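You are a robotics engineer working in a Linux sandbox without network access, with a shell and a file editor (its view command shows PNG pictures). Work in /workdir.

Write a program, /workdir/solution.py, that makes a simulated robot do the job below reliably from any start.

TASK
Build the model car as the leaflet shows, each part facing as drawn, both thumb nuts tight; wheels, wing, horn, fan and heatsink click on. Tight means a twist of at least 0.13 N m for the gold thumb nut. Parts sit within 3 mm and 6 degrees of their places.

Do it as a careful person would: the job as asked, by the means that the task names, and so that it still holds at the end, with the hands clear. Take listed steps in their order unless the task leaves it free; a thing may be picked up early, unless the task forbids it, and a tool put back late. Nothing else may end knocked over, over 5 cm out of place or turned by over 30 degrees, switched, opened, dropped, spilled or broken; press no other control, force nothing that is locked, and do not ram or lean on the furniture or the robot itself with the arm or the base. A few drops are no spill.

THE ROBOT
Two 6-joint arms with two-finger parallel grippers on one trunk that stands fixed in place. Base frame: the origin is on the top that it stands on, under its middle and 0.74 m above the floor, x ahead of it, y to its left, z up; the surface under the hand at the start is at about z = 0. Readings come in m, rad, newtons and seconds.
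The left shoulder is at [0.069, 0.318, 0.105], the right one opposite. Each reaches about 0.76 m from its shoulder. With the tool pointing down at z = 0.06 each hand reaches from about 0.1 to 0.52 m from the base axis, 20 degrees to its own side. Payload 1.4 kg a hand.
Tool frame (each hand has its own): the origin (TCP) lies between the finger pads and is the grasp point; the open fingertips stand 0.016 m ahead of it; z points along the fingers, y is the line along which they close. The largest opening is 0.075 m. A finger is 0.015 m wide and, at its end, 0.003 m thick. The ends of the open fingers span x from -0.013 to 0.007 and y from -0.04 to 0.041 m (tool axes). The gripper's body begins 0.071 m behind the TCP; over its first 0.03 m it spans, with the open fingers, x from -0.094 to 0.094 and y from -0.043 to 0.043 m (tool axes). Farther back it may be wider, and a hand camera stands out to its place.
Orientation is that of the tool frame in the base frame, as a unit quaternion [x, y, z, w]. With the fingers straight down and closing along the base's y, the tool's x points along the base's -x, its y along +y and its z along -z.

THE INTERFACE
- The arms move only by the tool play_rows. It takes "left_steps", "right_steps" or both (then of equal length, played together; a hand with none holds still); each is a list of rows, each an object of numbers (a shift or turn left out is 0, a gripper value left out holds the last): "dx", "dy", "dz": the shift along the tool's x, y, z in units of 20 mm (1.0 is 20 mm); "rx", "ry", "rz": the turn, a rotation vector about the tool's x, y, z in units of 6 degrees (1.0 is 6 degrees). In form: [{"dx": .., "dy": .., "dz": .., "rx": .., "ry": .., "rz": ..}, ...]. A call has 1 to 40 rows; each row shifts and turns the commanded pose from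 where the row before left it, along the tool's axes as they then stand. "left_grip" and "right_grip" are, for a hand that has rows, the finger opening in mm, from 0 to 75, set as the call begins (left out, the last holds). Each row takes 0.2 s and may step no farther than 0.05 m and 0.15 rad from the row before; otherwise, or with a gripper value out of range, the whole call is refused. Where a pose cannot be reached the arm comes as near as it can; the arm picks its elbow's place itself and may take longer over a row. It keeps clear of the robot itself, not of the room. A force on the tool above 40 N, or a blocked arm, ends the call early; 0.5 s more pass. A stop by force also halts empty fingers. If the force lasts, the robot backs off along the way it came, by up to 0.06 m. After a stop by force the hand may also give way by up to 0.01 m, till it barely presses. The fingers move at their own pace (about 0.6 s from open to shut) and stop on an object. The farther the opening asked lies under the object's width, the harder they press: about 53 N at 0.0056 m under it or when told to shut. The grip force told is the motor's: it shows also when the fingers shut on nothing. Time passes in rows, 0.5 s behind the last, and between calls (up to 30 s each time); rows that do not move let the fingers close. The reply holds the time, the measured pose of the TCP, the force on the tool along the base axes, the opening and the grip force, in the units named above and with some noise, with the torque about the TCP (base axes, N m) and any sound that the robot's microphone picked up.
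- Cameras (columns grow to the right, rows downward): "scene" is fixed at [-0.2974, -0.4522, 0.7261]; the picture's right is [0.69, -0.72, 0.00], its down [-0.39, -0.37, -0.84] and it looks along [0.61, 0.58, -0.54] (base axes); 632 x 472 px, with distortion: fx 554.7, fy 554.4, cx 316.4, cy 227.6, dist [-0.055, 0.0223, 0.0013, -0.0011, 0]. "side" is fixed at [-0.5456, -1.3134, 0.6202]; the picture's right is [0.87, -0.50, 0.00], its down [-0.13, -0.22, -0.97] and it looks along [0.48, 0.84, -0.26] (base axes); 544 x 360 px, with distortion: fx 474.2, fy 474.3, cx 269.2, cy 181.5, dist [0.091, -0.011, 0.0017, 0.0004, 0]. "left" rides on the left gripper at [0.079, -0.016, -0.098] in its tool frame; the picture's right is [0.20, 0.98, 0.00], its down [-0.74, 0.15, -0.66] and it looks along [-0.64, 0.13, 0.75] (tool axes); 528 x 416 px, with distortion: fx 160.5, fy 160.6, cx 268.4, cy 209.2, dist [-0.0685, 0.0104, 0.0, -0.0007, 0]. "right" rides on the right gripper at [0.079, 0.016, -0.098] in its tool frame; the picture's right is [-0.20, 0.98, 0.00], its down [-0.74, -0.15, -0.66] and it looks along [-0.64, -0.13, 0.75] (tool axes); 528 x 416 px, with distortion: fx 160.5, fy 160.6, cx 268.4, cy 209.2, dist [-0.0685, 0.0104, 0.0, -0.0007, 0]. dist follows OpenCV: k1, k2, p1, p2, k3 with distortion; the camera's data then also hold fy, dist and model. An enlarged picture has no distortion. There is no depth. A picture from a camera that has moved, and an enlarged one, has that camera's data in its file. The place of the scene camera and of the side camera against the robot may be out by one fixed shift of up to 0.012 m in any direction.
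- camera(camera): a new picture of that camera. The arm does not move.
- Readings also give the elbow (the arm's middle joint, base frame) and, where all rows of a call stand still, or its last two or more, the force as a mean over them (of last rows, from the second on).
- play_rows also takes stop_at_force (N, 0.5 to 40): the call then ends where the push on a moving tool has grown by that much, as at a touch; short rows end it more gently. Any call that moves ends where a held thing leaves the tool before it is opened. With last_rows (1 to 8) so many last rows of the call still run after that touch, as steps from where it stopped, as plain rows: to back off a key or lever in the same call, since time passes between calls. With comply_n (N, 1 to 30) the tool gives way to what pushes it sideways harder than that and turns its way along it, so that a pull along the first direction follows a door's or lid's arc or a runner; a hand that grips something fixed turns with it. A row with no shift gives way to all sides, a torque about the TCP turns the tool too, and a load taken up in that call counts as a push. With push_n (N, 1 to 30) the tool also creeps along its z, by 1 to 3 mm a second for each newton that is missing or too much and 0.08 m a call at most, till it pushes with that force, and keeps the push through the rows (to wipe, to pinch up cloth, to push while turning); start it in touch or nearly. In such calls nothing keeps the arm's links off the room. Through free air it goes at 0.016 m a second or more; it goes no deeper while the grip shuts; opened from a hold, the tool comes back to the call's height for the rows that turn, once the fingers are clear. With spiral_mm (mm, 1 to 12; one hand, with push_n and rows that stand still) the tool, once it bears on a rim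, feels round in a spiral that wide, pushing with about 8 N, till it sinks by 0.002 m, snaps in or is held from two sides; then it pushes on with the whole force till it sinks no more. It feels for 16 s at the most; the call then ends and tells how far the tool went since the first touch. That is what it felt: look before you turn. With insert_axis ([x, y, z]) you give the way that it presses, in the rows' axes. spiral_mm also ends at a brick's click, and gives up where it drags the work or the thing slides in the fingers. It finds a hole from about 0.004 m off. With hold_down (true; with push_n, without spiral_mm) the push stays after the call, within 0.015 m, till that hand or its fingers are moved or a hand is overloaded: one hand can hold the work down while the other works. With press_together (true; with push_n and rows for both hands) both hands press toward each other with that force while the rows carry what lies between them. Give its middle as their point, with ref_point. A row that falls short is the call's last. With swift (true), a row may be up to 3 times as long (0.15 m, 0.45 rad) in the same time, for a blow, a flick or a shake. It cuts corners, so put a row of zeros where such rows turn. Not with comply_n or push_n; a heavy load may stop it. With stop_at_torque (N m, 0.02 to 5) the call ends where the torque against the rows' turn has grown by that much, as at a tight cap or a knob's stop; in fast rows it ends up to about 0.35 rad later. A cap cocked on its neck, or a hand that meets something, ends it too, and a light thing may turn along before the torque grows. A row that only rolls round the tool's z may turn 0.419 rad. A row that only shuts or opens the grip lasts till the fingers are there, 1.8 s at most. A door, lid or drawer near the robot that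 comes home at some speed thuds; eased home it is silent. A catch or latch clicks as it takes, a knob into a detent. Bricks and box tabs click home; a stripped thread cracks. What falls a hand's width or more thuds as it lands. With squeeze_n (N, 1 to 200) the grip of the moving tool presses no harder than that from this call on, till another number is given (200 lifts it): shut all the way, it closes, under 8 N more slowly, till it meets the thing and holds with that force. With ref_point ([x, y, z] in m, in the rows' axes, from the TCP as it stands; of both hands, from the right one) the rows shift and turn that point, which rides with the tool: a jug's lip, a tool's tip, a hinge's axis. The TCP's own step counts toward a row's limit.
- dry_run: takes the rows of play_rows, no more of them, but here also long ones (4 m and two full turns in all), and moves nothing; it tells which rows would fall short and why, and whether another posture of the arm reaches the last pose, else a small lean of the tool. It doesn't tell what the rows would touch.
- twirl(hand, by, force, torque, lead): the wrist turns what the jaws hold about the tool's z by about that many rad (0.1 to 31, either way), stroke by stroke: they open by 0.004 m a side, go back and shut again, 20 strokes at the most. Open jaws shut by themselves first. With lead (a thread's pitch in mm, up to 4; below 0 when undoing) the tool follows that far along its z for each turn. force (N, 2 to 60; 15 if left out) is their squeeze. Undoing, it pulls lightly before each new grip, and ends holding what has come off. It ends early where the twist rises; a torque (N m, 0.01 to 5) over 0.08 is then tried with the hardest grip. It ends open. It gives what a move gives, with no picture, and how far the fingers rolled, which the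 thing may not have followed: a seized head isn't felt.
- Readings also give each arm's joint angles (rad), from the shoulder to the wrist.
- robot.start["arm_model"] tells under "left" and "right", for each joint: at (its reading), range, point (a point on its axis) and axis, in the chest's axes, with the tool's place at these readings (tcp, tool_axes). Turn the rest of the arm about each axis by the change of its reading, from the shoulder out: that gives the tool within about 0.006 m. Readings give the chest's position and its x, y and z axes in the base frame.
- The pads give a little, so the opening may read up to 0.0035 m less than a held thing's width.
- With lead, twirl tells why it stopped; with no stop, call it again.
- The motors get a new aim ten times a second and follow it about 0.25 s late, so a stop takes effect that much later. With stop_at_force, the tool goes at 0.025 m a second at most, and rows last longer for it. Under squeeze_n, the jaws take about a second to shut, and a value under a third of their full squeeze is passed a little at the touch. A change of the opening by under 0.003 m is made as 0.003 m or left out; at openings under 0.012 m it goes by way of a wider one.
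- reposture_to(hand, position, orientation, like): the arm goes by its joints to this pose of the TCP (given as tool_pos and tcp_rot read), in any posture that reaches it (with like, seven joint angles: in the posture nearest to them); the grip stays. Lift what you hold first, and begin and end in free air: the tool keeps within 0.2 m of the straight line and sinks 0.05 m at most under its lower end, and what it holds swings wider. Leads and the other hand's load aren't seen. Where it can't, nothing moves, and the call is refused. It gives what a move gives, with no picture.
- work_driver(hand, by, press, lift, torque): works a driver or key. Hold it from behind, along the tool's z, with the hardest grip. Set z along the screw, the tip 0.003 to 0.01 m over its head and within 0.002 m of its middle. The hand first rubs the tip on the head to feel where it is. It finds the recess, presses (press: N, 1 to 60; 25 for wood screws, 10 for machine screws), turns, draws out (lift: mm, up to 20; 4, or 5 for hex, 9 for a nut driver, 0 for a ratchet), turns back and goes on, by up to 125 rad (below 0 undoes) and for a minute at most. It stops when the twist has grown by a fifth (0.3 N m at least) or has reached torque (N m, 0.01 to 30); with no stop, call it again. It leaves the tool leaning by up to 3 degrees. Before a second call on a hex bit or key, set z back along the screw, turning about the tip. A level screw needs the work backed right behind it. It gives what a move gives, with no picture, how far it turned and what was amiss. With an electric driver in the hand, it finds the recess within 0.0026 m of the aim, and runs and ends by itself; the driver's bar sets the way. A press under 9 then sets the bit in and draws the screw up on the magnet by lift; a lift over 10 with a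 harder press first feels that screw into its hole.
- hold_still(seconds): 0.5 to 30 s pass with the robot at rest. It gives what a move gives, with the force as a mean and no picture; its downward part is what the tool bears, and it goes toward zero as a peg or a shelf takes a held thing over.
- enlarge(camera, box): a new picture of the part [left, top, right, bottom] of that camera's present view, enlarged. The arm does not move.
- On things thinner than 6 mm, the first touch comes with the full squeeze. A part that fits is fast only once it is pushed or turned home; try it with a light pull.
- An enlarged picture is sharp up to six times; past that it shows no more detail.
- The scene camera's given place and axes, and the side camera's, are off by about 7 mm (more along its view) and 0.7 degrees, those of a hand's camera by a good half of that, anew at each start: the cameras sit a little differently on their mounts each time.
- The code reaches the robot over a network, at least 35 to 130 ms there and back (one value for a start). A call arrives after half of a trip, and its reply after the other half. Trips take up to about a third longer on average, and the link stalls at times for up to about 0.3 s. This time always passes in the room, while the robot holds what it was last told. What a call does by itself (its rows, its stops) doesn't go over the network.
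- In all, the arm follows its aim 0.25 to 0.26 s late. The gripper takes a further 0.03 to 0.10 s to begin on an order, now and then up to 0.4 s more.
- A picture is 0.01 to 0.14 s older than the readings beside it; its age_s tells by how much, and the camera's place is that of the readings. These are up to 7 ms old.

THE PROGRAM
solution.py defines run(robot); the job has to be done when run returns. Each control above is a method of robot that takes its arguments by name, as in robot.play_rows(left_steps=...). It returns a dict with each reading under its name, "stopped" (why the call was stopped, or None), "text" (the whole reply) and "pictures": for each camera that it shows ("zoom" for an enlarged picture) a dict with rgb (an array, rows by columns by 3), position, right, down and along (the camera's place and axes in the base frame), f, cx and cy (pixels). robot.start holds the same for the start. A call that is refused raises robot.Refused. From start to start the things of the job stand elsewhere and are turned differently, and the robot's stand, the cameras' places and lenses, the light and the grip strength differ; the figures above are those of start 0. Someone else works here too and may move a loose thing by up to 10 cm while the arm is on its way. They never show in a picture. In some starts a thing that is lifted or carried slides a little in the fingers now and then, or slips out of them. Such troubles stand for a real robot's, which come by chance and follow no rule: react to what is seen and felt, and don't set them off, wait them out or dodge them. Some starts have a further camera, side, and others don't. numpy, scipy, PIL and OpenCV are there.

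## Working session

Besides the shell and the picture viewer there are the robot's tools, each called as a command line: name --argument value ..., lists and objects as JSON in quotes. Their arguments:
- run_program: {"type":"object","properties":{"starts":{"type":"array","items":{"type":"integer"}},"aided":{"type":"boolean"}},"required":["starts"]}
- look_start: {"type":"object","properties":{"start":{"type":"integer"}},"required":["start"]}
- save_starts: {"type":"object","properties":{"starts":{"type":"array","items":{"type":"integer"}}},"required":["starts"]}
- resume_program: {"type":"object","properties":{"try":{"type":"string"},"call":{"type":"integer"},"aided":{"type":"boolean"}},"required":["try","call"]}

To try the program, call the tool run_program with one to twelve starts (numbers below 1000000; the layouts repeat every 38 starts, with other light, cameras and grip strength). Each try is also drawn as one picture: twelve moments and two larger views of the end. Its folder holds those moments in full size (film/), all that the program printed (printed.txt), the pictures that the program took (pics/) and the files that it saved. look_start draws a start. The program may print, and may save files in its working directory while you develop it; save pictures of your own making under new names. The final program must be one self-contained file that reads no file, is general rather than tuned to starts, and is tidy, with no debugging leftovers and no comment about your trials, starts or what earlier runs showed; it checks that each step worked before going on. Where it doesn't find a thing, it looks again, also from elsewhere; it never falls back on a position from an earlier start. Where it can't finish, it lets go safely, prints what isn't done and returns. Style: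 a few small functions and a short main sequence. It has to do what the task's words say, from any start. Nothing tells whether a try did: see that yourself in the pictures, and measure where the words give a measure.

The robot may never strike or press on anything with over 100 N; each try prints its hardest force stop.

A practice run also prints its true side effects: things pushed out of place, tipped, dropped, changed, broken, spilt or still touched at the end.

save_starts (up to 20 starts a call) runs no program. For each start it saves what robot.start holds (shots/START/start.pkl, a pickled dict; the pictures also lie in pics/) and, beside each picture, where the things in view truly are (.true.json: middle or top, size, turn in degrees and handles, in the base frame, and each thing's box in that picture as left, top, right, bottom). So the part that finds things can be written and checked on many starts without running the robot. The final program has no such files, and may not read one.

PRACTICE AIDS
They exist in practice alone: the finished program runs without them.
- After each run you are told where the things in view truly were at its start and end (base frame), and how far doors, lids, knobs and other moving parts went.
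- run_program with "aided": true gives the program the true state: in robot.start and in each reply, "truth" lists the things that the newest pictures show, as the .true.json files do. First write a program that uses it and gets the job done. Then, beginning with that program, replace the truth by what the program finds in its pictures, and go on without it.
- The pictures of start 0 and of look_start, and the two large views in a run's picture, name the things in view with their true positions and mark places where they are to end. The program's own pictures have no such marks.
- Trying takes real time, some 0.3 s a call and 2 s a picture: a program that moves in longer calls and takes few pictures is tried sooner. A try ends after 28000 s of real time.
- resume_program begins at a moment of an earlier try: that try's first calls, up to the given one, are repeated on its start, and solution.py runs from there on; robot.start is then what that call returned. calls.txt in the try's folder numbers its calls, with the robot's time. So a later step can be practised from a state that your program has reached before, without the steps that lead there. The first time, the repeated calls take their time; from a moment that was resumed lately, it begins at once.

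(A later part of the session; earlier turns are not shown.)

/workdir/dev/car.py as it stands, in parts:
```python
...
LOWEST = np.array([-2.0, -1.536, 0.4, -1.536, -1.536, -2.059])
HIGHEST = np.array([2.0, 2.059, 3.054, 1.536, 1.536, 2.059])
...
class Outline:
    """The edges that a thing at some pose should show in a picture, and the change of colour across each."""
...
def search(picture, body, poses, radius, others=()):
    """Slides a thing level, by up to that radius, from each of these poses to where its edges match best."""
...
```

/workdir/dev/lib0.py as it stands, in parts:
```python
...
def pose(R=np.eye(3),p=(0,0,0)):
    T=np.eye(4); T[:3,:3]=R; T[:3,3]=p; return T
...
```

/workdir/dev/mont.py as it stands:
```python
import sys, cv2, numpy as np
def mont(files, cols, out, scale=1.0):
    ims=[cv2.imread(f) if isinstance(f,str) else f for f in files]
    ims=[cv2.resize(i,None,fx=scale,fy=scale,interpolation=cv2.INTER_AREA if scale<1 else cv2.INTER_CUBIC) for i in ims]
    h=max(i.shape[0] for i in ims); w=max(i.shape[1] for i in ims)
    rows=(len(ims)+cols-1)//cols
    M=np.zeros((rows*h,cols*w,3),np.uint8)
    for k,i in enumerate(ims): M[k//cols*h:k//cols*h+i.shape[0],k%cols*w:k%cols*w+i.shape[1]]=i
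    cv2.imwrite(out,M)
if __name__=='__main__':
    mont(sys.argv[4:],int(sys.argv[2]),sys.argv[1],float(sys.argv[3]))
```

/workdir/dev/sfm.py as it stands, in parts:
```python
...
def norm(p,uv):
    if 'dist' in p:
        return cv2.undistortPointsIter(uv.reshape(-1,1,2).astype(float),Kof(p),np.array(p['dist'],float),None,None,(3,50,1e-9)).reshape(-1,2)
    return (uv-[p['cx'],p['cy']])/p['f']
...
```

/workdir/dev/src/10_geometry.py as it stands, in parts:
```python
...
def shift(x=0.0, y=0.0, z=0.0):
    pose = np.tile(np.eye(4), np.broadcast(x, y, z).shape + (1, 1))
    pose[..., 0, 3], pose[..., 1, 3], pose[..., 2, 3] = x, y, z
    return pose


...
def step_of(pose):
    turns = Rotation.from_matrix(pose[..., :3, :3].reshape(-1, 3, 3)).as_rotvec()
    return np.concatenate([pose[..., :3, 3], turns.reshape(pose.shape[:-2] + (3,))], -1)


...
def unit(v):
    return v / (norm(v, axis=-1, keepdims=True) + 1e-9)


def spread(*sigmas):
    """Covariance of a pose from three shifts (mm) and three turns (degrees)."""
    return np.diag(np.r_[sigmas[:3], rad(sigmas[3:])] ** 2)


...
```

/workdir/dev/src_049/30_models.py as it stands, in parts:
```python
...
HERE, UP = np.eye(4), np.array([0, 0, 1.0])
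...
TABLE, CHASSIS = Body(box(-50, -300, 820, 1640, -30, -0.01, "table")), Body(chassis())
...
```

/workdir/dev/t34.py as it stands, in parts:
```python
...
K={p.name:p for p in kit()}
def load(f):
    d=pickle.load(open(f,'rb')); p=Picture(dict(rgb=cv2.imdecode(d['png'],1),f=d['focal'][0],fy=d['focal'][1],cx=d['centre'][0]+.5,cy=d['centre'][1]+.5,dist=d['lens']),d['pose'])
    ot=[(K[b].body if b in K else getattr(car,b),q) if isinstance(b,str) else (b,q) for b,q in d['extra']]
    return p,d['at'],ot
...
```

```bash
cd /workdir; grep -n "plan wing" runs/049_start232/log.txt | cut -c1-140;  X="suspect\|\] view \|direct \|CMP\|rack\|sight\|in hand" N=300 dev/at 049_start232 1400 1626 | awk '/plan wing/{p=1} p' | head -64
```

```text
624:[1460 t1877 c183]   plan wing right total 6.48 seat way [ 0.  0. 38.] width 2.2 tilt 36.87 skew 0.0 cost 6.48
[1460] plan wing right total 6.48 seat way [0. 0. 38.] width 2.2 tilt 36.87 skew 0.0 cost 6.48
[1467] look wing [0.43 0.43 0.4 ] [0.49 1.46 -0.76 -0.04 -0.57 -0.59] at [-64.99 -417.06 -0.76 -0.17 -0.55 -27.3 ]
[1473] look wing [0.43 0.43 0.39] [-0.24 -0.05 0.24 -0.35 0.01 0.22] at [-65.23 -417. -0.52 -0.51 -0.46 -27.08]
[1476] ease [-0.84 -2.63 3.46]
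[1479] gripped 1.6 of 2.2 opening 26.2 [-1.11 1.59 0.46]
[1481] slid? 0.49 0.47 [0.73 1.5 -7.51 -4.2 2.87 0.01]
[1484] slid? 0.48 0.48 [0.05 -0.06 -0.17 -0.42 0.36 -0.01]
[1486] slid? 0.47 0.48 [-0. -0.06 -0.07 -0.1 -0.26 0.05]
[1495] aligned [-1.05 -0.87 9.26 -0.19 0.24 0.1 ]
[1499] entering [-1.03 -0.83 6.64 -0.12 0.21 0.01]
[1501] bore 5 moved [-0.11 -3.12 -4.25] 1.02 F [0.1, 0.1, 3.1]
[1503] slid? 0.48 0.49 [-0.06 -0.02 0.15 -0.1 -0.11 -0.05]
[1503] pushed [-0.89 -1.04 8.08 0.46 0.3 0.05]
[1504] bore 7 moved [0.14 -5.44 -9.84] 2.18 F [0.3, 0.6, 4.9]
[1506] slid? 0.48 0.49 [0. 0.02 -0.18 -0.02 0.09 0.02]
[1506] pushed [-0.99 -1.28 8.38 0.5 0.08 0.08]
[1507] NOTE right stopped in row 3 (right hand): it sank and bears again, or is held from two sides F [0.4, 1.3, 0.5]
[1507] crept 5 {'spiral_mm': 3} moved [-1.51 0.91 -0.33] F [0.4, 1.3, 0.5]
[1508] slid? 0.48 0.5 [-0.04 -0.01 0.52 -0.08 0.2 -0.08]
[1508] pushed [-1.52 -1.1 9.07 1.92 -0.01 0.04]
[1511] slid? 0.46 0.48 [-0.12 -0.14 0.99 -0.38 0.14 0.05]
[1514] slid? 0.46 0.47 [-0.05 -0.11 0.74 -0.26 0.1 -0.04]
[1525] bore 3 moved [0.07 -0.59 -0.72] 0.28 F [-1.2, -1.3, 3.3]
[1527] slid? 0.46 0.48 [-0.01 -0.02 0.39 -0.23 0.21 -0.02]
[1527] felt [-1.16 4.34 15.05] further 9.88 ray [0.55 0.43 -0.71]
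[1530] slid? 0.46 0.49 [-0.09 -0.06 0.3 0.02 0. 0.02]
[1532] slid? 0.46 0.48 [-0.06 -0.07 0.32 -0.18 -0.19 0.05]
[1543] bore 3 moved [-0.01 -0.41 -0.78] 0.17 F [-0.2, -0.3, 1.6]
[1545] slid? 0.47 0.48 [0.01 0. -0.24 0.01 -0.29 -0.05]
[1545] felt [-0.59 -0.81 8.35] further 0.5 ray [0.56 0.43 -0.71]
[1548] slid? 0.47 0.48 [-0.06 -0.11 0.74 -0.27 0.13 0.02]
[1550] slid? 0.47 0.48 [0.12 -0.15 0.38 -0.31 -0.17 0.01]
[1559] aligned [-0.9 -0.05 10.47 0.16 0.14 0.04]
[1563] entering [-0.36 -0.56 7.28 0.05 0.35 0.08]
[1565] bore 5 moved [-0.22 -2.62 -4.29] 0.96 F [6.6, 3.0, 6.6]
[1567] slid? 0.49 0.49 [0.13 0.05 -0.52 0.08 -0.24 -0.03]
[1567] pushed [-1.12 -0.66 7.54 0.55 0.08 -0.03]
[1568] bore 7 moved [0.13 -5.27 -9.61] 2.2 F [0.6, -1.1, 5.2]
[1570] slid? 0.48 0.49 [0.19 0.03 -0.66 0.04 -0.05 0.04]
[1570] pushed [-0.86 -0.74 7.75 0.52 0. -0.08]
[1571] NOTE right stopped in row 3 (right hand): it sank and bears again, or is held from two sides F [1.5, -0.3, 1.7]
[1571] crept 5 {'spiral_mm': 3} moved [-1.44 0.85 -0.42] F [1.5, -0.3, 1.7]
[1572] slid? 0.48 0.49 [0.23 0.04 -0.2 0.06 0.16 -0.09]
[1572] pushed [-1.44 -0.56 8.52 2.07 0.12 0.02]
[1576] slid? 0.46 0.47 [0.21 -0.05 -0.13 -0.07 -0.15 0.05]
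[1583] slid? 0.47 0.49 [0.1 -0.11 0.22 -0.2 -0.07 0.02]
[1594] bore 3 moved [0.1 -0.8 -0.4] 0.31 F [-0.5, -0.6, 2.9]
[1596] slid? 0.47 0.48 [0.16 -0.04 -0.14 -0.19 -0.06 -0.02]
[1596] felt [-1.56 3.44 13.72] further 7.92 ray [0.55 0.43 -0.72]
[1599] slid? 0.47 0.47 [0.08 -0.01 0.05 -0. -0.09 -0.02]
[1602] slid? 0.47 0.49 [4.25 0.05 -6.73 -0.01 -0.04 0.05]
[1609] aligned [0.48 0.04 10.44 0.09 -0.13 0.01]
[1610] entering [0.5 -0.22 6.8 -0.02 -0.06 -0.03]
[1612] bore 5 moved [-0.37 -2.01 -3.08] 0.66 F [-1.2, -1.5, 3.5]
[1614] slid? 0.45 0.49 [2.75 -0.19 -4.75 -0.34 -0.73 0.16]
[1614] pushed [-0.37 0.06 6.23 2.15 0.5 -0.2 ]
[1615] bore 7 moved [-0.47 -4.24 -6.28] 1.52 F [0.8, -0.4, 5.8]
[1616] bore 10 moved [0.07 -15.6 -27.9 ] 6.27 F [-1.1, -1.6, 4.5]
[1619] PUSHED? 0.21 [2.83 1.93 0.24 0.02 -0.03 -1.08]
[1619] slid? 0.46 0.51 [3.32 0.12 -5.44 0.29 -1.23 0.06]
[1619] pushed [-0.44 -10.94 -11.4 -0.64 0.35 -0.67]
[1621] TROUBLE the wing doesn't enter its seat
[1621] CRASH Traceback (most recent call last):
[1621] GIVEUP wing
```

```bash
cd /workdir/runs/049_start232; X="nothing" N=300 ../../dev/at 049_start232 1480 1530 | grep "sight\|PUSHED" | cut -c1-110; f=$(ls v*hand_wing.jpg | sed -n '1p;3p;4p;5p;6p;9p'); python3 ../../dev/mont.py /tmp/a.png 3 0.85 $f; sed -n 1,75p ../../dev/src/60_cell.py
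```

```text
[1484] sight right 0.66 tcp off [-1.26 -0.63 -0.43 -0.03 0.19 -0.43]
[1486] sight right 0.71 tcp off [-0.13 -0.38 -0.26 0. -0.04 -0.02]
[1503] sight right 0.7 tcp off [0.2 0.14 0.1 -0.05 -0.01 0.01]
[1506] sight right 0.7 tcp off [0.1 0.25 0.09 -0.02 0.01 0. ]
[1508] sight right 0.71 tcp off [-1. -0.79 -0.86 0.01 -0.25 0.12]
[1511] sight right 0.66 tcp off [0.69 -0.04 0.55 0.08 0.18 -0.11]
[1514] sight right 0.69 tcp off [0.18 0.53 -0.28 -0.1 0.03 -0.05]
[1527] sight right 0.7 tcp off [-1.06 -0.82 -0.76 0.08 -0.22 0.1 ]
[1530] sight right 0.69 tcp off [0.25 0.03 0.33 0.03 0.06 -0.01]
# ---------------------------------------------------------------- the bench as the robot knows it

TRUNK = Body(rod(0, 0, 62, 0, 65, "skip") + rod(0, 0, 40, 65, 700, "skip"))
FOOT = Body(box(-35, 0, 84, 212, 0, 10, "skip") + box(-30, 0, 94, 176, 0, 57, "skip") + box(-28, 0, 100, 70, 0, 108, "skip"))
WORKING = np.array([0, 0.45, 1.3, 1.4, 0, 0])
LIFTS = [(-8, 0, 4), (0, -10, 4), (-16, 0, 8), (-20, 12, 4), (-12, -12, 12), (-30, 10, 10), (-40, 25, 0), (-35, 0, 20)]


class Cell:
    def __init__(self, robot):
        self.robot, self.arms, self.parts = robot, [Arm(robot, "left"), Arm(robot, "right")], kit()
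        self.strap = next(part for part in self.parts if part.name == "strap")
        self.random, self.mounts, self.bench, self.rod_rack, self.busy = np.random.default_rng(0), HERE, HERE, HERE, None

    def robot_body(self):
        return [(TRUNK, self.mounts)] + [(FOOT, arm.base @ shift(*arm.flaws[:2], -arm.foot[2, 3])) for arm in self.arms]

    def scene(self, arm, *without):
        """Everything that an arm could run into or that could be in its view, but these parts."""
        other = self.arms[arm is self.arms[0]]
        parts = [(part.body, part.pose) for part in self.parts if part.pose is not None and part not in without and part is not arm.load]
        return [(TABLE, HERE), (CHASSIS, HERE), (RACKS, self.bench), (ROD_RACK, self.rod_rack), (ROOM, self.bench), *self.robot_body(), *other.bulk(), *parts]

    def view(self, arm, *without):
        """The scene, with the arm's own hand and load."""
        load = [(arm.load.body, arm.tool @ inv(arm.grasp))] if arm.load and arm.load not in without else []
        return self.scene(arm, *without) + [arm.hand()] + load

    def route(self, arm, goal, opening, extra=(), margin=14.0):
        """Postures by which an arm gets to a goal without touching anything; with a smaller margin if it has to be."""
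        scene, load = self.scene(arm) + list(extra), arm.cargo()
        ends = np.array([arm.q, goal])
        spare, places = arm.room(ends, scene, opening, load), arm.frames(ends)[3]

        def free(start, end):
            postures = np.linspace(start, end, 3 + int(np.abs(end - start) @ (550, 550, 400, 250, 200, 130) / 20))
            far, turned = gap(places[:, None], arm.frames(postures)[3])
            allowed = np.minimum(spare, spare.min(1, keepdims=True) + 4)[:, None] - 1 + 0.2 * (far + turned)[..., None]
            return (arm.room(postures, scene, opening, load) > np.minimum(allowed.min(0), margin)).all()

        if free(*ends):
            return [goal]
        trees = [[arm.q]], [[goal]]
        for attempt, side in itertools.product(range(70), (0, 1)):
            if attempt < len(LIFTS):
                path, step = trees[side][0], np.r_[0, rad(LIFTS[attempt]), 0, 0]
            else:
                path = trees[side][self.random.integers(len(trees[side]))]
                step = (HOME - path[-1]) * self.random.uniform(0, 0.5, 6) + self.random.normal(0, 0.15, 6)
            path = path + [np.clip(path[-1] + step, LOWEST + 0.03, HIGHEST - 0.03)]
            if free(*path[-2:]):
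                trees[side].append(path)
                for other in sorted(trees[1 - side], key=lambda other: norm(other[-1] - path[-1]))[:4]:
                    if free(path[-1], other[-1]):
                        return (other + path[::-1] if side else path + other[::-1])[1:]
        if margin < 4:
            raise Trouble(f"no free way for the {arm.name} arm")
        return self.route(arm, goal, opening, extra, margin - 5.5)

    def make_way(self, arm):
        """Sends the other arm home, unless it holds the car down."""
        other = self.arms[arm is self.arms[0]]
        if np.abs(other.q - HOME).max() > 0.1 and other.holding is None:
            other.swing(self.route(other, HOME, other.opening))

    def travel(self, arm, goal, opening=None, extra=()):
        self.make_way(arm)
        self.busy, width = arm, arm.width if opening is None else max(arm.width, opening)
        arm.swing(self.route(arm, goal, width, extra), opening)

    def roomy(self, arm, tool, way, opening):
        """The first pose along a way at which the hand and its load are well clear of everything, or else the best."""
        tools = shift(*np.outer(way, range(0, 60, 6))) @ tool
        postures = arm.joints(tools, -0.02)
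        count = np.argmax(np.r_[np.isnan(postures[:, 0]), True])
```

View /tmp/a.png

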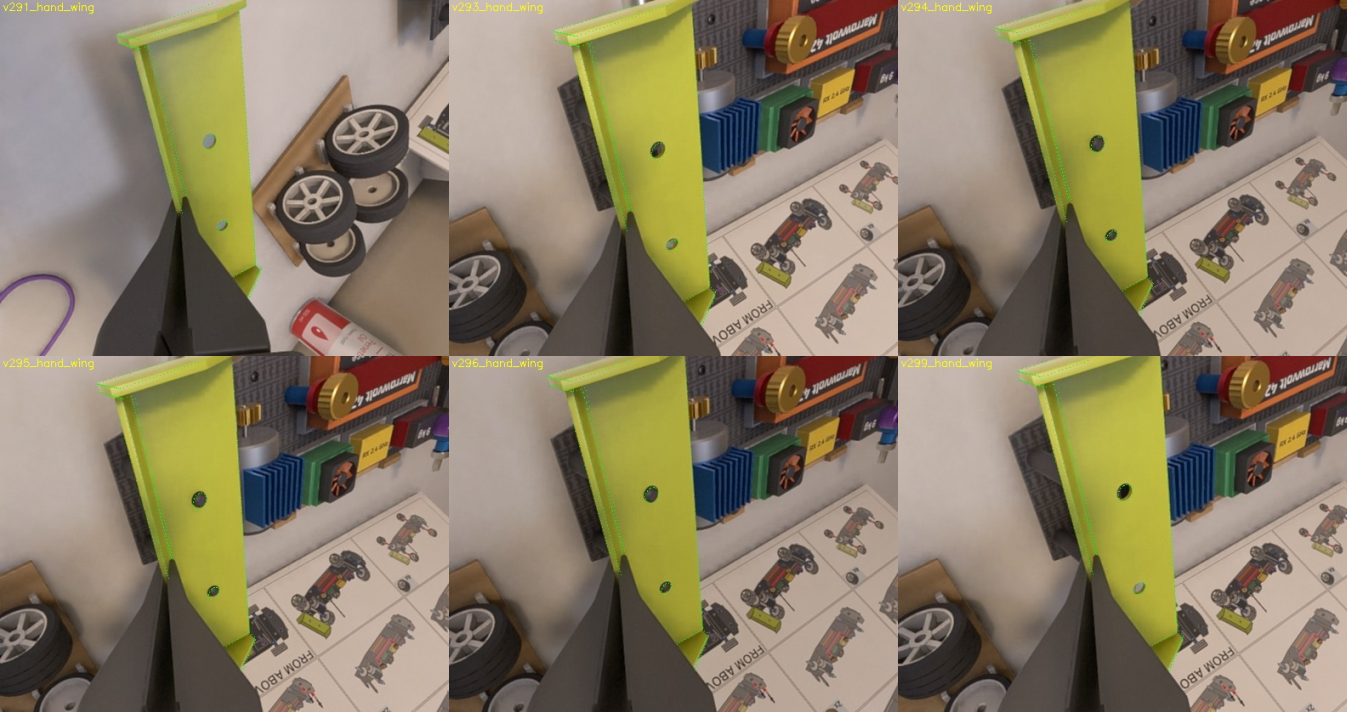

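```bash
cd /workdir/dev; cat > tr.py <<'E'
import pickle,glob,sys
from car import *
f=sorted(glob.glob(f'/workdir/runs/*{sys.argv[1]}*/trace.pkl'))[-1]; a,b=int(sys.argv[2]),int(sys.argv[3])
with open(f,'rb') as h:
    while True:
        try: d=pickle.load(h)
        except EOFError: break
        if a<=d['call']<=b: print(d['call'],d['arm'][0],len(d['cmd']),'q',np.degrees(d['q']).round(1),'e',((d['cmd'][-1]-d['q'])*1000).round().astype(int),'F',np.round(d['force']).astype(int),(d['stopped'] or '')[:60],d['options'] or '')
E
python3 tr.py 049_start232 1485 1526; python3 -c "
from car import *; print(np.degrees(LOWEST),np.degrees(HIGHEST))"
```

```text
1485 r 2 q [ 32.5  29.4  73.7  54.9 -25.1  37.1] e [ 2 -8  4 -7  5  4] F [1 0 0]  
1487 r 1 q [ 32.6  29.6  73.9  54.8 -25.2  37. ] e [  1   6   5 -12   3   0] F [-4 -2 -1]  
1488 r 1 q [ 32.7  29.7  73.8  54.9 -25.   37. ] e [  1   3   7 -16   2   2] F [-2 -2  0]  
1489 r 1 q [ 32.6  29.5  74.   54.7 -25.1  37. ] e [  3   3   4 -15   1   1] F [1 0 1]  
1490 r 1 q [ 32.7  29.6  74.   54.7 -25.1  37. ] e [  1   1   2 -16   1   1] F [-1 -1 -1]  
1491 r 1 q [ 32.6  29.7  73.9  54.8 -25.1  37. ] e [  2   0   4 -18   1   1] F [-2 -2  0]  
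1492 r 1 q [ 32.6  29.7  73.8  54.9 -25.1  37. ] e [  2  -1   5 -20   1   1] F [-1 -2  0]  
1493 r 1 q [ 32.6  29.5  74.6  54.  -25.1  36.9] e [ 2  1 -7 -7  1  4] F [-4 -2 -2]  
1494 r 1 q [ 32.6  29.6  74.1  54.6 -25.1  36.9] e [ 1  1 -6 -8  1  5] F [-5 -4 -2]  
1495 r 1 q [ 32.6  29.6  74.   54.7 -25.1  36.9] e [  1   0  -5 -10   1   6] F [-2  0 -2]  
1496 r 2 q [ 32.5  29.6  74.5  54.2 -25.1  37.1] e [  1  -1   9 -15   0   1] F [-1  0  1]  
1497 r 1 q [ 32.5  29.5  74.7  53.9 -25.1  37.1] e [  2   1   8 -16   0   1] F [1 0 2]  
1498 r 1 q [ 32.5  29.5  74.7  53.9 -25.1  37.1] e [  2   3   7 -16   0   0] F [1 1 2]  
1499 r 1 q [ 32.5  29.5  74.8  53.9 -25.1  37. ] e [  3   3   4 -16   1   0] F [1 1 2]  
1500 r 3 q [ 32.5  29.5  75.   53.6 -25.5  37. ] e [  3   5  21 -25   8   1] F [3 1 5]  
1501 r 2 q [ 32.4  29.5  75.5  53.7 -24.6  36.7] e [ 2 26 11 23 41 -6] F [0 0 3]  
1504 r 2 q [ 32.3  29.7  76.   53.7 -23.9  36.6] e [ -1  32  11  34  46 -11] F [0 1 5]  
1507 r 3 q [ 32.   28.2  77.4  51.3 -26.9  37. ] e [  6  25 -25  42  53  -6] F [0 1 0] stopped in row 3 (right hand): it sank and bears again, or i {'push_n': 5, 'insert_axis': [np.float64(0.08311865405883789), np.float64(-0.5237413871680389), np.float64(0.8478126247594916)], 'spiral_mm': 3}
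1510 r 1 q [ 32.1  28.1  76.   52.8 -26.9  37.1] e [ 0  0 -6  6  0 -1] F [-1 -1 -1]  
1512 r 2 q [ 32.9  29.6  73.   55.1 -25.   37.7] e [  5  12 -13   5   5   1] F [2 1 0]  
1513 r 1 q [ 33.4  29.8  72.6  55.1 -24.7  37.5] e [  1  11 -10   4  -1   3] F [-1 -1  0]  
1515 r 1 q [ 32.9  29.5  73.4  54.3 -25.   37.7] e [ 1  7  9 -9  5  3] F [-4 -3 -1]  
1516 r 1 q [ 33.   29.6  73.4  54.3 -25.3  37.6] e [  2  10  11 -10  14   3] F [3 3 5]  
1517 r 1 q [ 32.9  29.5  73.6  54.1 -25.2  37.9] e [ 4 14  8 -9 18 -2] F [3 2 6]  
1518 r 1 q [ 33.1  29.5  73.6  54.2 -25.3  37.9] e [ 1 16  6 -9 24 -4] F [3 2 5]  
1519 r 1 q [ 33.1  29.7  73.3  54.4 -25.2  37.8] e [  2  14  10 -12  25  -4] F [-2 -2  1]  
1520 r 1 q [ 33.1  29.7  73.3  54.5 -25.2  37.8] e [  2  13  13 -16  26  -5] F [-2 -2  2]  
1521 r 1 q [ 33.1  29.6  73.4  54.3 -25.2  37.8] e [  3  13  14 -16  27  -5] F [-1 -1  3]  
1522 r 1 q [ 33.1  29.6  73.4  54.3 -25.2  37.8] e [  3  13  14 -16  28  -5] F [ 0 -2  2]  
1523 r 1 q [ 33.1  29.6  73.4  54.3 -25.2  37.8] e [  3  13  15 -16  28  -5] F [-1 -1  2]  
1524 r 6 q [ 32.8  29.1  74.7  53.  -26.1  37.9] e [  5  19  14 -14  28  -4] F [ 1 -1  6]  
1525 r 2 q [ 32.8  29.2  74.6  53.2 -26.   37.9] e [ 1 14 13 13 31 -7] F [-1 -1  3]  
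[-114.59  -88.01   22.92  -88.01  -88.01 -117.97] [114.59 117.97 174.98  88.01  88.01 117.97]
```

```bash
cd /workdir/dev; cat t34.py | head -20; sed -n 1,45p src/30_models.py | cut -c1-210; cat > ov.py <<'E'
# ov.py out scale x0 y0 x1 y1 pkls : chassis outline drawn through everything
import sys; a=sys.argv[1:]; sys.argv=sys.argv[:1]
from t34 import *
s=float(a[1]); x0,y0,x1,y1=map(int,a[2:6]); ims=[]
for f in a[6:]:
    pic,at,others=load(f); im=(255*(pic.rgb[...,::-1]/255.)**.6).astype(np.uint8)[y0:y1,x0:x1]; im=cv2.resize(im,None,fx=s,fy=s,interpolation=cv2.INTER_CUBIC)
    for u in Outline(pic,CHASSIS,HERE,[],1.5).pixels: cv2.circle(im,(int((u[0]-x0+.5)*s),int((u[1]-y0+.5)*s)),0,(255,0,255),1)
    cv2.putText(im,f.split('/')[-1][:4],(3,14),0,.5,(0,255,255),1); ims.append(im)
cv2.imwrite(a[0],np.hstack(ims))
E
R=../runs/049_start232; python3 ov.py /tmp/a.png 2.4 110 80 330 340 $R/v293*.pkl $R/v299*.pkl $R/v302*.pkl
```

```text
from devrun import *
import glob,re
DEVS['save']=False
K={p.name:p for p in kit()}
def load(f):
    d=pickle.load(open(f,'rb')); p=Picture(dict(rgb=cv2.imdecode(d['png'],1),f=d['focal'][0],fy=d['focal'][1],cx=d['centre'][0]+.5,cy=d['centre'][1]+.5,dist=d['lens']),d['pose'])
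    ot=[(K[b].body if b in K else getattr(car,b),q) if isinstance(b,str) else (b,q) for b,q in d['extra']]
    return p,d['at'],ot
if __name__=='__main__':
  ims=[]
  for s in range(134,146):
    d=f'/workdir/runs/046_start{s}'; F=sorted(glob.glob(d+'/v*_hand_*.pkl')); n=0; S=None
    for l in open(d+'/log.txt'):
        if 'slid?' in l:
            v=[float(x) for x in re.findall(r'-?\d+\.?\d*',l.split('slid?')[1])]
            if v[1]>.45 and v[1]>v[0]+.15: S=v
        if ' in hand ' in l:
            if S:
                p,at,ot=load(F[n]); part=K[F[n].split('_hand_')[1][:-4].replace('_',' ')]; tool=ot[-1][1]; before=tool@inv(motion(np.array(S[2:])/DEG))@inv(tool)@at
                bare_bench(p,ot); b2=fit(p,part.body,before,spread(1,1,1,1,1,1),ot,(2,1))[0]
# ---------------------------------------------------------------- the kit and the bench
# The world frame lies on the bench under the middle of the chassis: x away from the robot, y to the car's front.

PAINTS = dict(any=(np.nan,) * 3, skip=(np.nan,) * 3, table=(170, 170, 170), deck=(62, 62, 66), black=(45, 45, 48),
              rim=(135, 137, 145), blue=(25, 90, 165), steel=(np.nan,) * 3, rotor=(np.nan,) * 3, wood=(160, 120, 70), white=(185, 182, 172),
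              red=(165, 35, 42), yellow=(205, 165, 40), green=(50, 130, 70), orange=(205, 100, 48), gold=(165, 125, 45),
              purple=(110, 45, 150), lime=(160, 185, 45), foam=(70, 70, 76))
DECK, FRONT, REAR, AXLE, STAND_END = 33.0, 112.0, -155.0, 54.0, -87.0
HERE, UP = np.eye(4), np.array([0, 0, 1.0])
PLATE = np.array([(40, -198), (57.5, -92), (57.5, 91.5), (42, 182), (-42, 182), (-57.5, 91.5), (-57.5, -92), (-40, -198)])


def chassis():
    solids = prism(PLATE, DECK - 2.5, DECK, "deck")
    for bay in (-28, -7, 48, 96), (31, -42, 36, 42), (31, 14, 28, 38), (31, 68, 22, 42), (2, -126, 42, 32):
        solids += rim(*bay, np.add([(0, 0), (0, 5.6), (2.3, 8), (2.3, 0)], (0, DECK)), "rim")
    for y in 52, -66:
        solids += rod(-28, y, 4.8, DECK, DECK + 23.8, "blue") + rod(-28, y, 2.5, DECK + 23.8, DECK + 38.6, "steel")
    solids += rod(46, -82, 5.7, DECK, DECK + 16.1, "black") + hole(46, -82, 2.75, DECK + 16.1)
    solids += mirrored(rod(30, 160, 6.9, DECK, DECK + 14, "black") + hole(30, 160, 3.75, DECK + 14))
    solids += mirrored(rod(25, -188, 5.3, DECK, DECK + 62, "black") + rod(25, -188, 2.9, DECK + 62, DECK + 70.2, "black"))
    for y in FRONT, REAR:
        solids += mirrored(box(50, y, 6, 15, DECK, DECK + 28, "blue") + across(
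            y, AXLE, rod(0, 0, 5.85, 53, 64, "blue") + rod(0, 0, 7.25, 64, 69.7, "steel") + rod(0, 0, 3, 69.7, 85, "steel")))
    solids += across(REAR, AXLE, rod(0, 0, 21.5, -39, -33, "white") + rod(0, 0, 3.4, -47, 47, "steel"))
    solids += mirrored(prism(np.array([(9, 95.9), (47, 99.9), (47, 102.1), (9, 98.1)]), DECK + 8.4, DECK + 10.6, "skip"))
    solids += box(0, FRONT, 94, 11.5, DECK + 10, DECK + 13.4, "black") + box(0, -0.5, 131.3, 174.5, 0, DECK - 3.5, "wood")
    return solids + mirrored(box(62, 70, 8, 30, DECK - 3.5, DECK + 3, "skip") + box(62, -70, 8, 30, DECK - 3.5, DECK + 3, "skip"))


def racks():
    solids = box(90, -326, 150, 135, 0, 4, "wood") + box(-145, 0, 28, 120, 0, 2, "wood")
    solids += [solid for x in (50, 130) for y in (-271, -311, -340, -380) for solid in box(x, y, 28, 5, 4, 12, "white")]
    return solids + box(-145, 35, 27, 8, 2, 10, "white") + box(-145, -35, 27, 8, 2, 10, "white")


def surroundings():
    """Room that the hands keep out of: the leaflet, the walls, the corner with the mug, and the neighbouring job."""
    leaflet = along_x([(-210, 0), (205, 0), (205, 1), (-210, 1)], 156, 353, "any")[0].corners
    ridge = leaflet + (0, 0, 267) + np.where(leaflet[:, :1] < 200, (131, 0, 0), 0)
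    return ([Solid(leaflet[[0, 1, 5, 4]], ridge[[0, 1, 5, 4]], "any")] + box(403, 0, 100, 2400, 0, 900, "any")
            + box(0, 560, 1400, 100, 0, 900, "any") + rod(265, 420, 42, 0, 102, "any") + box(265, 365, 40, 45, 10, 92, "any")
            + rod(292, -422, 36, 0, 205, "any") + box(-20, -600, 200, 160, 0, 12, "any")
            + box(-10, -850, 230, 380, 0, 90, "any") + box(240, -850, 240, 440, 0, 330, "any"))
```

View /tmp/a.png

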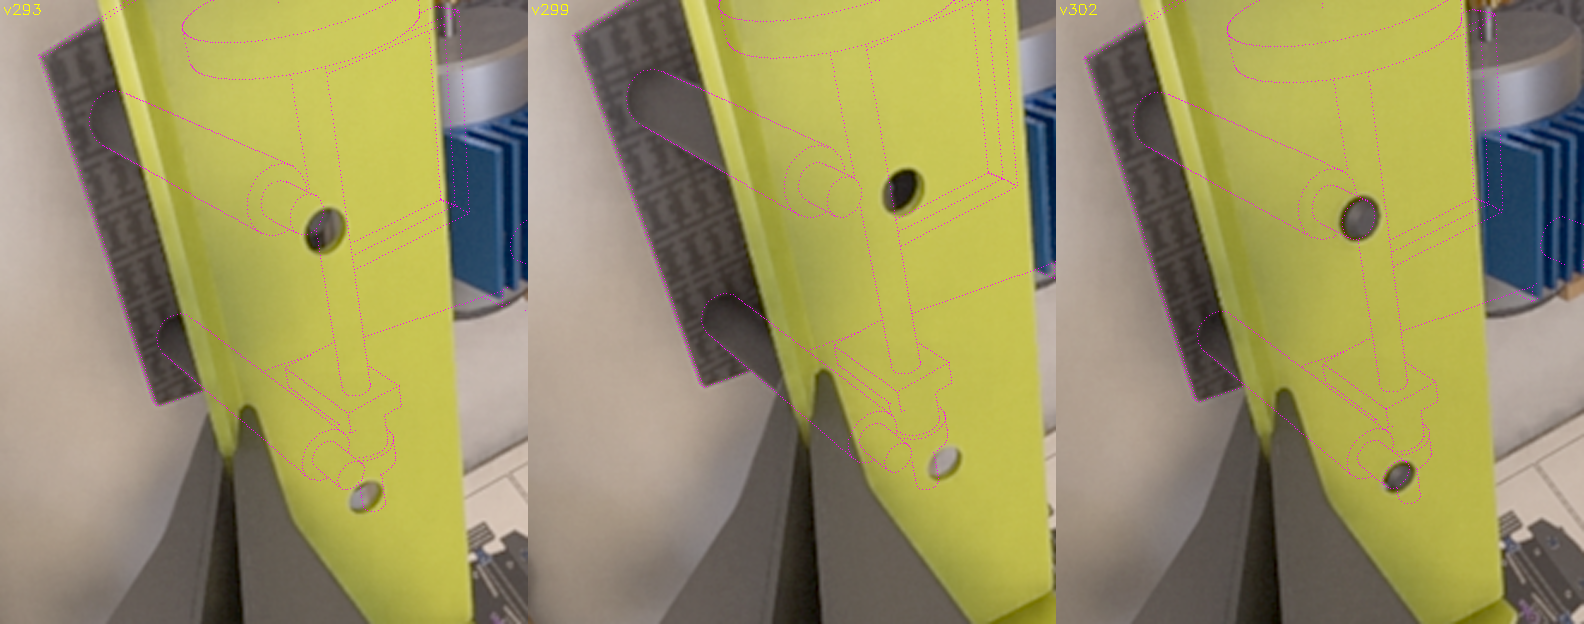

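```bash
cd /workdir/dev; cat > t45.py <<'E'
from t34 import *
part=K['wing']; ims=[]
for n in (293,299,302):
    pic,at,ot=load(glob.glob(f'../runs/049_start232/v{n}_*.pkl')[0]); ray=unit(at[:3,3]-pic.pose[:3,3]); print(n,'at',step_of(inv(part.seat)@at)*DEG,'ray',ray,'dist',norm(at[:3,3]-pic.pose[:3,3]))
    for d in (-4,0,4,8):
        p,told,sh=fit(pic,part.body,shift(*d*ray)@at,spread(4,4,4,4,4,4),ot,(4,2,1,1)); print('  ',d,step_of(inv(part.seat)@p)*DEG,round(sh,2))
    if n==302:
        s=2.6; im=cv2.resize(pic.rgb[:,60:340,::-1].astype(np.uint8),None,fx=s,fy=s,interpolation=cv2.INTER_CUBIC); im2=im.copy()
        for u in Outline(pic,part.body,at,ot,2).pixels: cv2.circle(im,(int((u[0]-60+.5)*s),int((u[1]+.5)*s)),1,(255,0,255),-1)
        cv2.imwrite('/tmp/a.png',np.hstack([im,im2]))
E
python3 t45.py
```

```text
293 at [ 0.56 -1.4  13.06  0.04 -0.03 -0.22] ray [ 0.56  0.41 -0.72] dist 152.5526435226822
   -4 [ 0.78 -0.94 12.31  0.6  -0.31 -0.39] 0.47
   0 [ 0.78 -0.91 12.26  0.62 -0.26 -0.36] 0.47
   4 [ 0.85 -0.77 12.03  0.82 -0.42 -0.43] 0.47
   8 [ 0.88 -0.69 11.91  0.9  -0.46 -0.45] 0.46
299 at [-1.16  4.34 15.05  1.41  0.59 -0.03] ray [ 0.55  0.43 -0.71] dist 152.42639115165517
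   -4 [-1.2   4.42 14.94  1.44  0.73  0.04] 0.48
   0 [-1.18  4.32 15.1   1.37  0.62 -0.01] 0.47
   4 [-1.03  4.6  14.64  1.7   0.49 -0.11] 0.47
   8 [-1.08  4.61 14.64  1.67  0.6  -0.02] 0.47
302 at [-0.59 -0.81  8.35  1.03 -0.37  0.26] ray [ 0.56  0.43 -0.71] dist 152.62061995453158
   -4 [-0.59 -0.77  8.3   1.08 -0.42  0.26] 0.47
   0 [-0.51 -0.61  8.06  1.24 -0.51  0.21] 0.47
   4 [-0.44 -0.47  7.83  1.44 -0.63  0.14] 0.47
   8 [-0.43 -0.36  7.67  1.51 -0.56  0.19] 0.47
```

View /tmp/a.png

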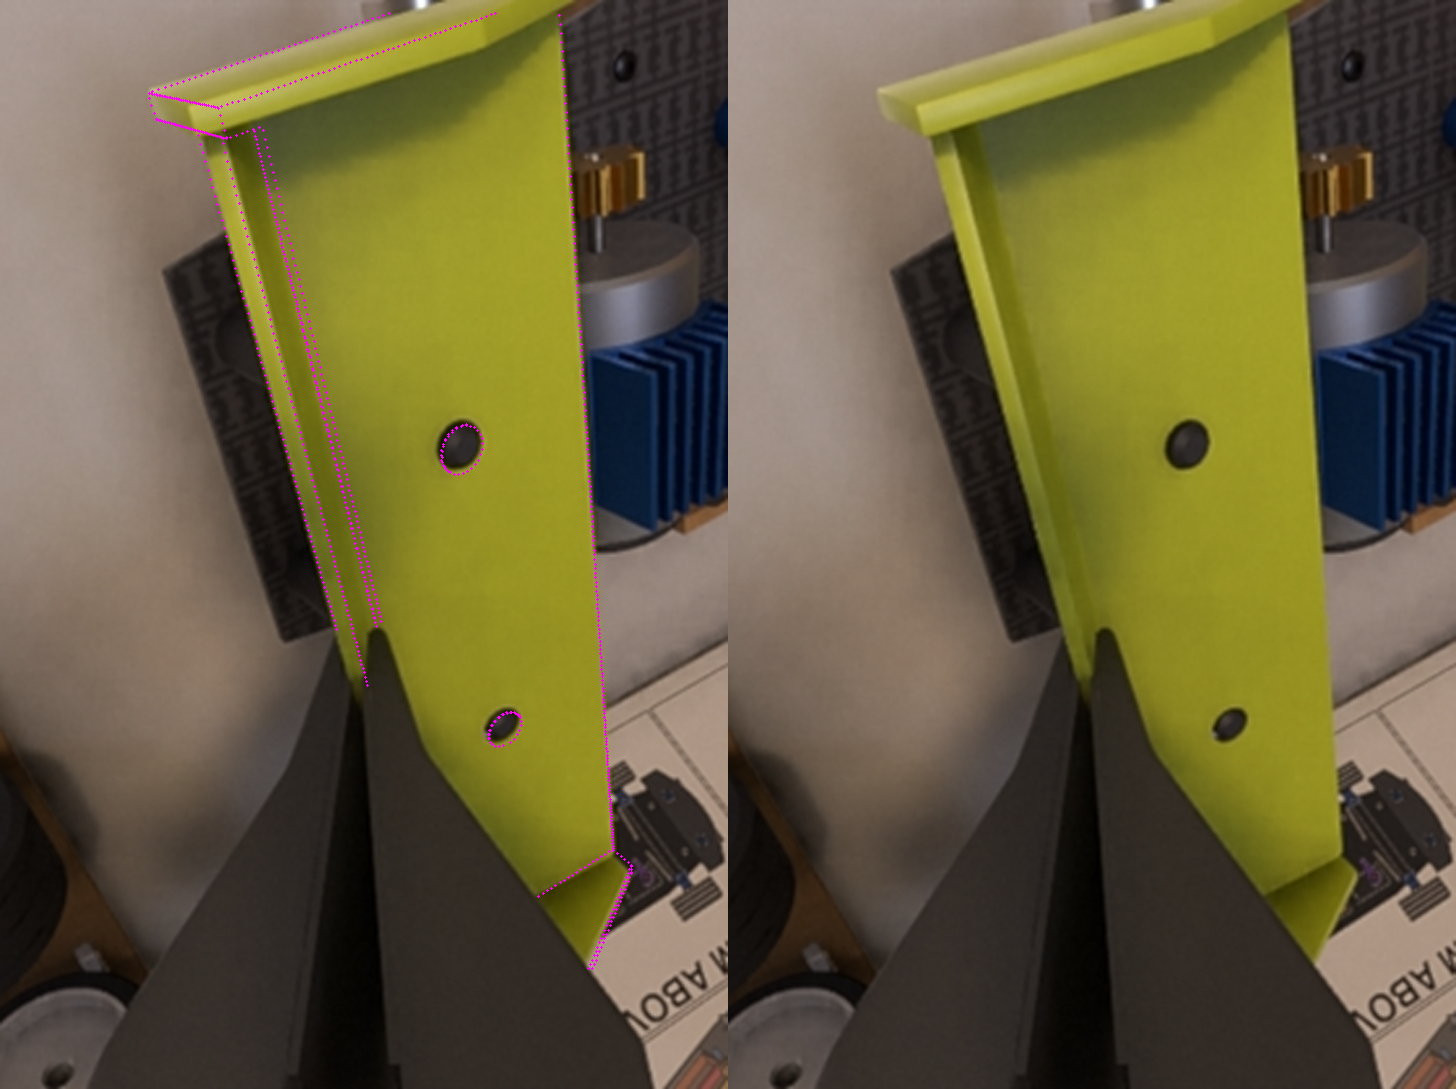

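```bash
cd /workdir; python3 - <<'E'
import glob,re,numpy as np
for f in sorted(glob.glob('runs/04[3-9]*/log.txt')):
    cur=None; ev=[]
    for l in open(f):
        m=re.search(r'plan wing (\w+) total \S+ seat.*tilt (\S+)',l)
        if m: cur=m[1][0]+m[2]; ev=[]
        elif ' plan ' in l: cur=None
        if not cur: continue
        for t in ('pushed','aligned'):
          if f' {t} ' in l:
            v=np.array(l.split(t)[1].strip(' []\n').split(),float); ev.append(f'{t[0]}({v[0]:.1f},{v[1]:.1f},z{v[2]:.1f},r{v[3]:.1f})')
        if ' felt ' in l: ev.append('felt'+l.split('felt')[1].split(']')[0].split()[-1])
        if 'INSPECT' in l: v=np.array(l.split('[')[-1].strip(' ]\n').split(),float); ev.append(f'I({v[0]:.1f},{v[1]:.1f},z{v[2]:.1f},r{v[3]:.1f})')
        if 'INSPECT' in l or 'TROUBLE' in l:
            print(f.split('/')[1],cur,*ev[:7]); cur=None
E
sed -n 46,99p dev/src/30_models.py | cut -c1-200
```

```text
045_start116 r12.0 a(-0.1,-0.6,z9.5,r-0.0) p(0.3,-0.4,z2.7,r-0.0) I(0.4,-1.0,z1.6,r-0.6)
045_start130 l36.0
045_start130 r57.64 a(-0.4,-0.0,z9.9,r-0.2) p(-0.6,-1.0,z2.1,r-0.5) I(-0.8,-0.6,z3.0,r-0.1)
046_start134 r36.87
046_start134 r24.0 a(-0.5,-0.1,z10.3,r-0.2) p(0.3,-1.1,z0.3,r-0.5) I(1.3,0.2,z1.4,r3.1)
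046_start135 r0.0 a(1.2,-0.1,z10.6,r0.1) p(2.2,0.3,z7.8,r0.4) p(1.7,-1.1,z4.8,r0.1) I(1.2,-1.6,z2.8,r-0.3)
046_start136 r24.0
046_start136 l12.0 a(-0.1,0.3,z9.1,r0.1) p(-0.0,0.2,z4.0,r-0.1) I(0.2,0.6,z1.2,r-3.0)
046_start137 r12.0 a(-0.6,-0.1,z9.4,r-0.2) p(0.5,-0.4,z2.9,r-0.3) I(0.6,-0.7,z1.3,r-0.8)
046_start138 r12.0 a(-0.2,0.1,z9.5,r-0.0) p(0.4,-0.1,z2.9,r-0.1) I(0.3,-0.6,z1.7,r-0.8)
046_start139 l36.0 a(0.0,-0.5,z10.2,r-0.1) p(-0.2,-0.1,z3.7,r-0.1) I(-0.3,-1.0,z2.6,r-1.9)
046_start140 l12.0 a(0.0,0.3,z9.1,r0.1) p(-0.1,-0.1,z4.3,r0.2) I(0.5,-0.8,z2.7,r-1.3)
046_start141 r36.87 a(-0.2,-1.3,z8.2,r-0.3) p(-0.8,-1.1,z7.5,r0.2) p(-0.8,-1.2,z7.8,r0.1) p(-1.4,-1.8,z5.8,r1.8) felt14.08 felt12.54 a(-0.3,-0.6,z10.8,r0.0)
046_start141 l12.0 a(-0.4,-0.2,z9.9,r-0.0) p(-0.6,-0.0,z3.9,r-0.1) I(-0.4,-0.5,z2.7,r-1.3)
046_start142 r36.87 a(0.0,-0.9,z9.0,r-0.1) p(-0.6,-0.9,z7.2,r0.5) p(-0.2,-1.4,z4.8,r-0.8) I(0.9,1.2,z1.4,r-2.5)
046_start143 r12.0 a(0.0,-0.0,z10.1,r0.1) p(0.2,-1.3,z3.4,r0.2) I(0.6,-0.1,z1.1,r2.4)
046_start144 r0.0 a(0.5,-0.1,z10.0,r-0.0) p(0.2,-0.1,z3.8,r0.3) I(0.4,-0.6,z2.4,r-1.0)
049_start228 l24.0
049_start228 l36.0
049_start228 l24.0 a(0.1,0.1,z9.6,r0.1) p(0.1,0.1,z4.1,r0.0) I(0.4,-0.6,z2.8,r-1.4)
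049_start230 r12.0 a(-0.3,0.3,z9.5,r-0.1) p(0.1,-0.2,z3.1,r-0.1) I(0.3,-0.7,z1.6,r-0.7)
049_start231 r12.0 a(-0.5,0.2,z10.1,r0.1) p(0.1,-0.8,z2.6,r-0.4) I(0.3,-0.8,z1.6,r-0.7)
049_start232 r36.87 a(-1.1,-0.9,z9.3,r-0.2) p(-0.9,-1.0,z8.1,r0.5) p(-1.0,-1.3,z8.4,r0.5) p(-1.5,-1.1,z9.1,r1.9) felt15.05 felt8.35 a(-0.9,-0.1,z10.5,r0.2)
049_start233 l24.0 a(-0.4,-0.0,z9.1,r-0.1) p(0.2,-0.2,z4.1,r-0.1) I(0.4,-0.7,z2.9,r-1.3)
049_start234 r12.0
049_start235 r12.0 a(-0.3,0.0,z9.4,r-0.0) p(0.4,-0.4,z3.0,r0.1) I(0.5,-0.8,z1.5,r-0.7)
049_start236 l12.0
049_start236 l12.0 a(0.0,0.0,z8.9,r-0.0) p(0.2,0.3,z4.1,r0.0) I(0.6,1.0,z0.9,r-3.2)
049_start239 r24.0 a(0.0,-0.3,z11.3,r-0.0) p(-0.0,-2.1,z9.5,r0.4) p(-0.0,-2.7,z4.2,r0.2) I(1.6,-0.5,z1.0,r5.3)

TABLE, CHASSIS = Body(box(-50, -300, 820, 1640, -30, -0.01, "table")), Body(chassis())
RACKS, ROOM, UNDER_DECK = Body(racks()), Body(surroundings()), Body(prism(PLATE, -100, 100, "skip"))
ROD_RACK = Body(box(85, 310, 60, 150, 0, 5, "wood") + [solid for y in (260, 310, 360) for solid in rod(85, y, 8, 5, 22, "wood")])


class Part:
    """A part of the kit. Its own frame lies in its underside; it goes home along that frame's -z.

    seat: its pose on the car. folds: in how many turns about z it looks the same. grips: (point, closing axis, width).
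    entry: how far from its seat it first meets the car. fastening: how it is made fast. tints: the colours that give it away.
    slot: its pose in a rack. drop: how far from its seat it may be let go. lean: how far the hand may tilt there.
    caught: how near its seat it has surely entered. sighted: how often it is tried by sight alone, before its depth is felt."""

    def __init__(self, name, solids, seat, folds, grips, entry, fastening, tints, slot=None, drop=0, lean=180, caught=None, sighted=1):
        self.name, self.body, self.seat, self.entry, self.fastening = name, Body(solids), seat, entry, fastening
        self.caught, self.thin, self.sighted = caught or entry - min(4, entry / 3), self.body.high[0] < 7, sighted
        self.tints, self.slot, self.drop, self.folds = tints.split(), slot, drop, turn("z", np.arange(folds) * 2 * np.pi / folds)
        self.pose, self.lost_at, self.skin, self.frame = slot, None, self.body.skin(9), 12 + 1.1 * min(self.body.radius, 55)
        self.stuck = self.placed = self.fast = self.fitted = False
        self.body.name = name  #DEV
        self.grips, self.lean = grips, lean
        self.find_grasps([0], 12)

    def find_grasps(self, skews, pace):
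        """Lists the poses of the hand on the part. Fingers that close on it askew can only take it to another place on the bench."""
        rows = []
        for (point, axis, width), flip, pitch, depth, skew in itertools.product(self.grips, (0, np.pi), rad(np.arange(0, 360, pace)), (6, 10, 13), rad(skews)):
            frame = turn("z", np.pi / 2) if axis == "x" else HERE if axis == "y" else turn("x", np.arctan2(axis[2], axis[1]))
            frame = turn("z", skew) @ frame @ turn("y", pitch) @ turn("z", flip)
            if (flip == 0 or len(self.folds) % 2 or any(point[:2])) and not (skew and frame[2, 2] > -0.4):
                awkward = (np.arccos(-frame[2, 2]) / 0.8) ** 2 + (depth - 6) ** 2 / 30 + norm(point[:2]) / 15 + 12 * np.sqrt(abs(skew))
                rows.append((shift(*point) @ frame @ shift(3 - 0.4 * depth, 0, -depth), width, awkward, skew))
        grasps, widths, awkward, skews = (np.array(column, float) for column in zip(*rows))
        fits = np.zeros(len(rows), bool)
        for wider in range(14):
            untried = ~fits & (widths < 68) & ((skews != 0) | (wider == 0))
            hands = carry(grasps[untried] @ shift(z=[[0], [-8]]), hand_at(widths[untried] + 3))
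            fits[untried] = clearance([(self.body, HERE)], hands, HAND_BALLS[:, 3]).min((0, 2)) > 0
            widths[~fits] += 3
        self.grasps, self.widths, self.awkward, self.skews = grasps[fits], widths[fits], awkward[fits], skews[fits]
        self.blind = np.maximum(0, 7 - 18 * unit(carry(self.grasps, [(79, 0, -98)])[:, 0])[:, 2])
        self.final = (-self.grasps[:, 2, 2] > np.cos(rad(self.lean + 1))) & (self.skews == 0)

    @property
    def middle(self):
        return carry(self.pose, [self.body.middle])[0]

    @property
    def racked(self):
        return self.slot is not None and gap(self.pose, self.slot)[0] < 25 and self.pose[:3, 2] @ self.slot[:3, 2] > 0.9

    def lose(self, place):
        self.pose, self.lost_at, self.placed = None, place, False
```

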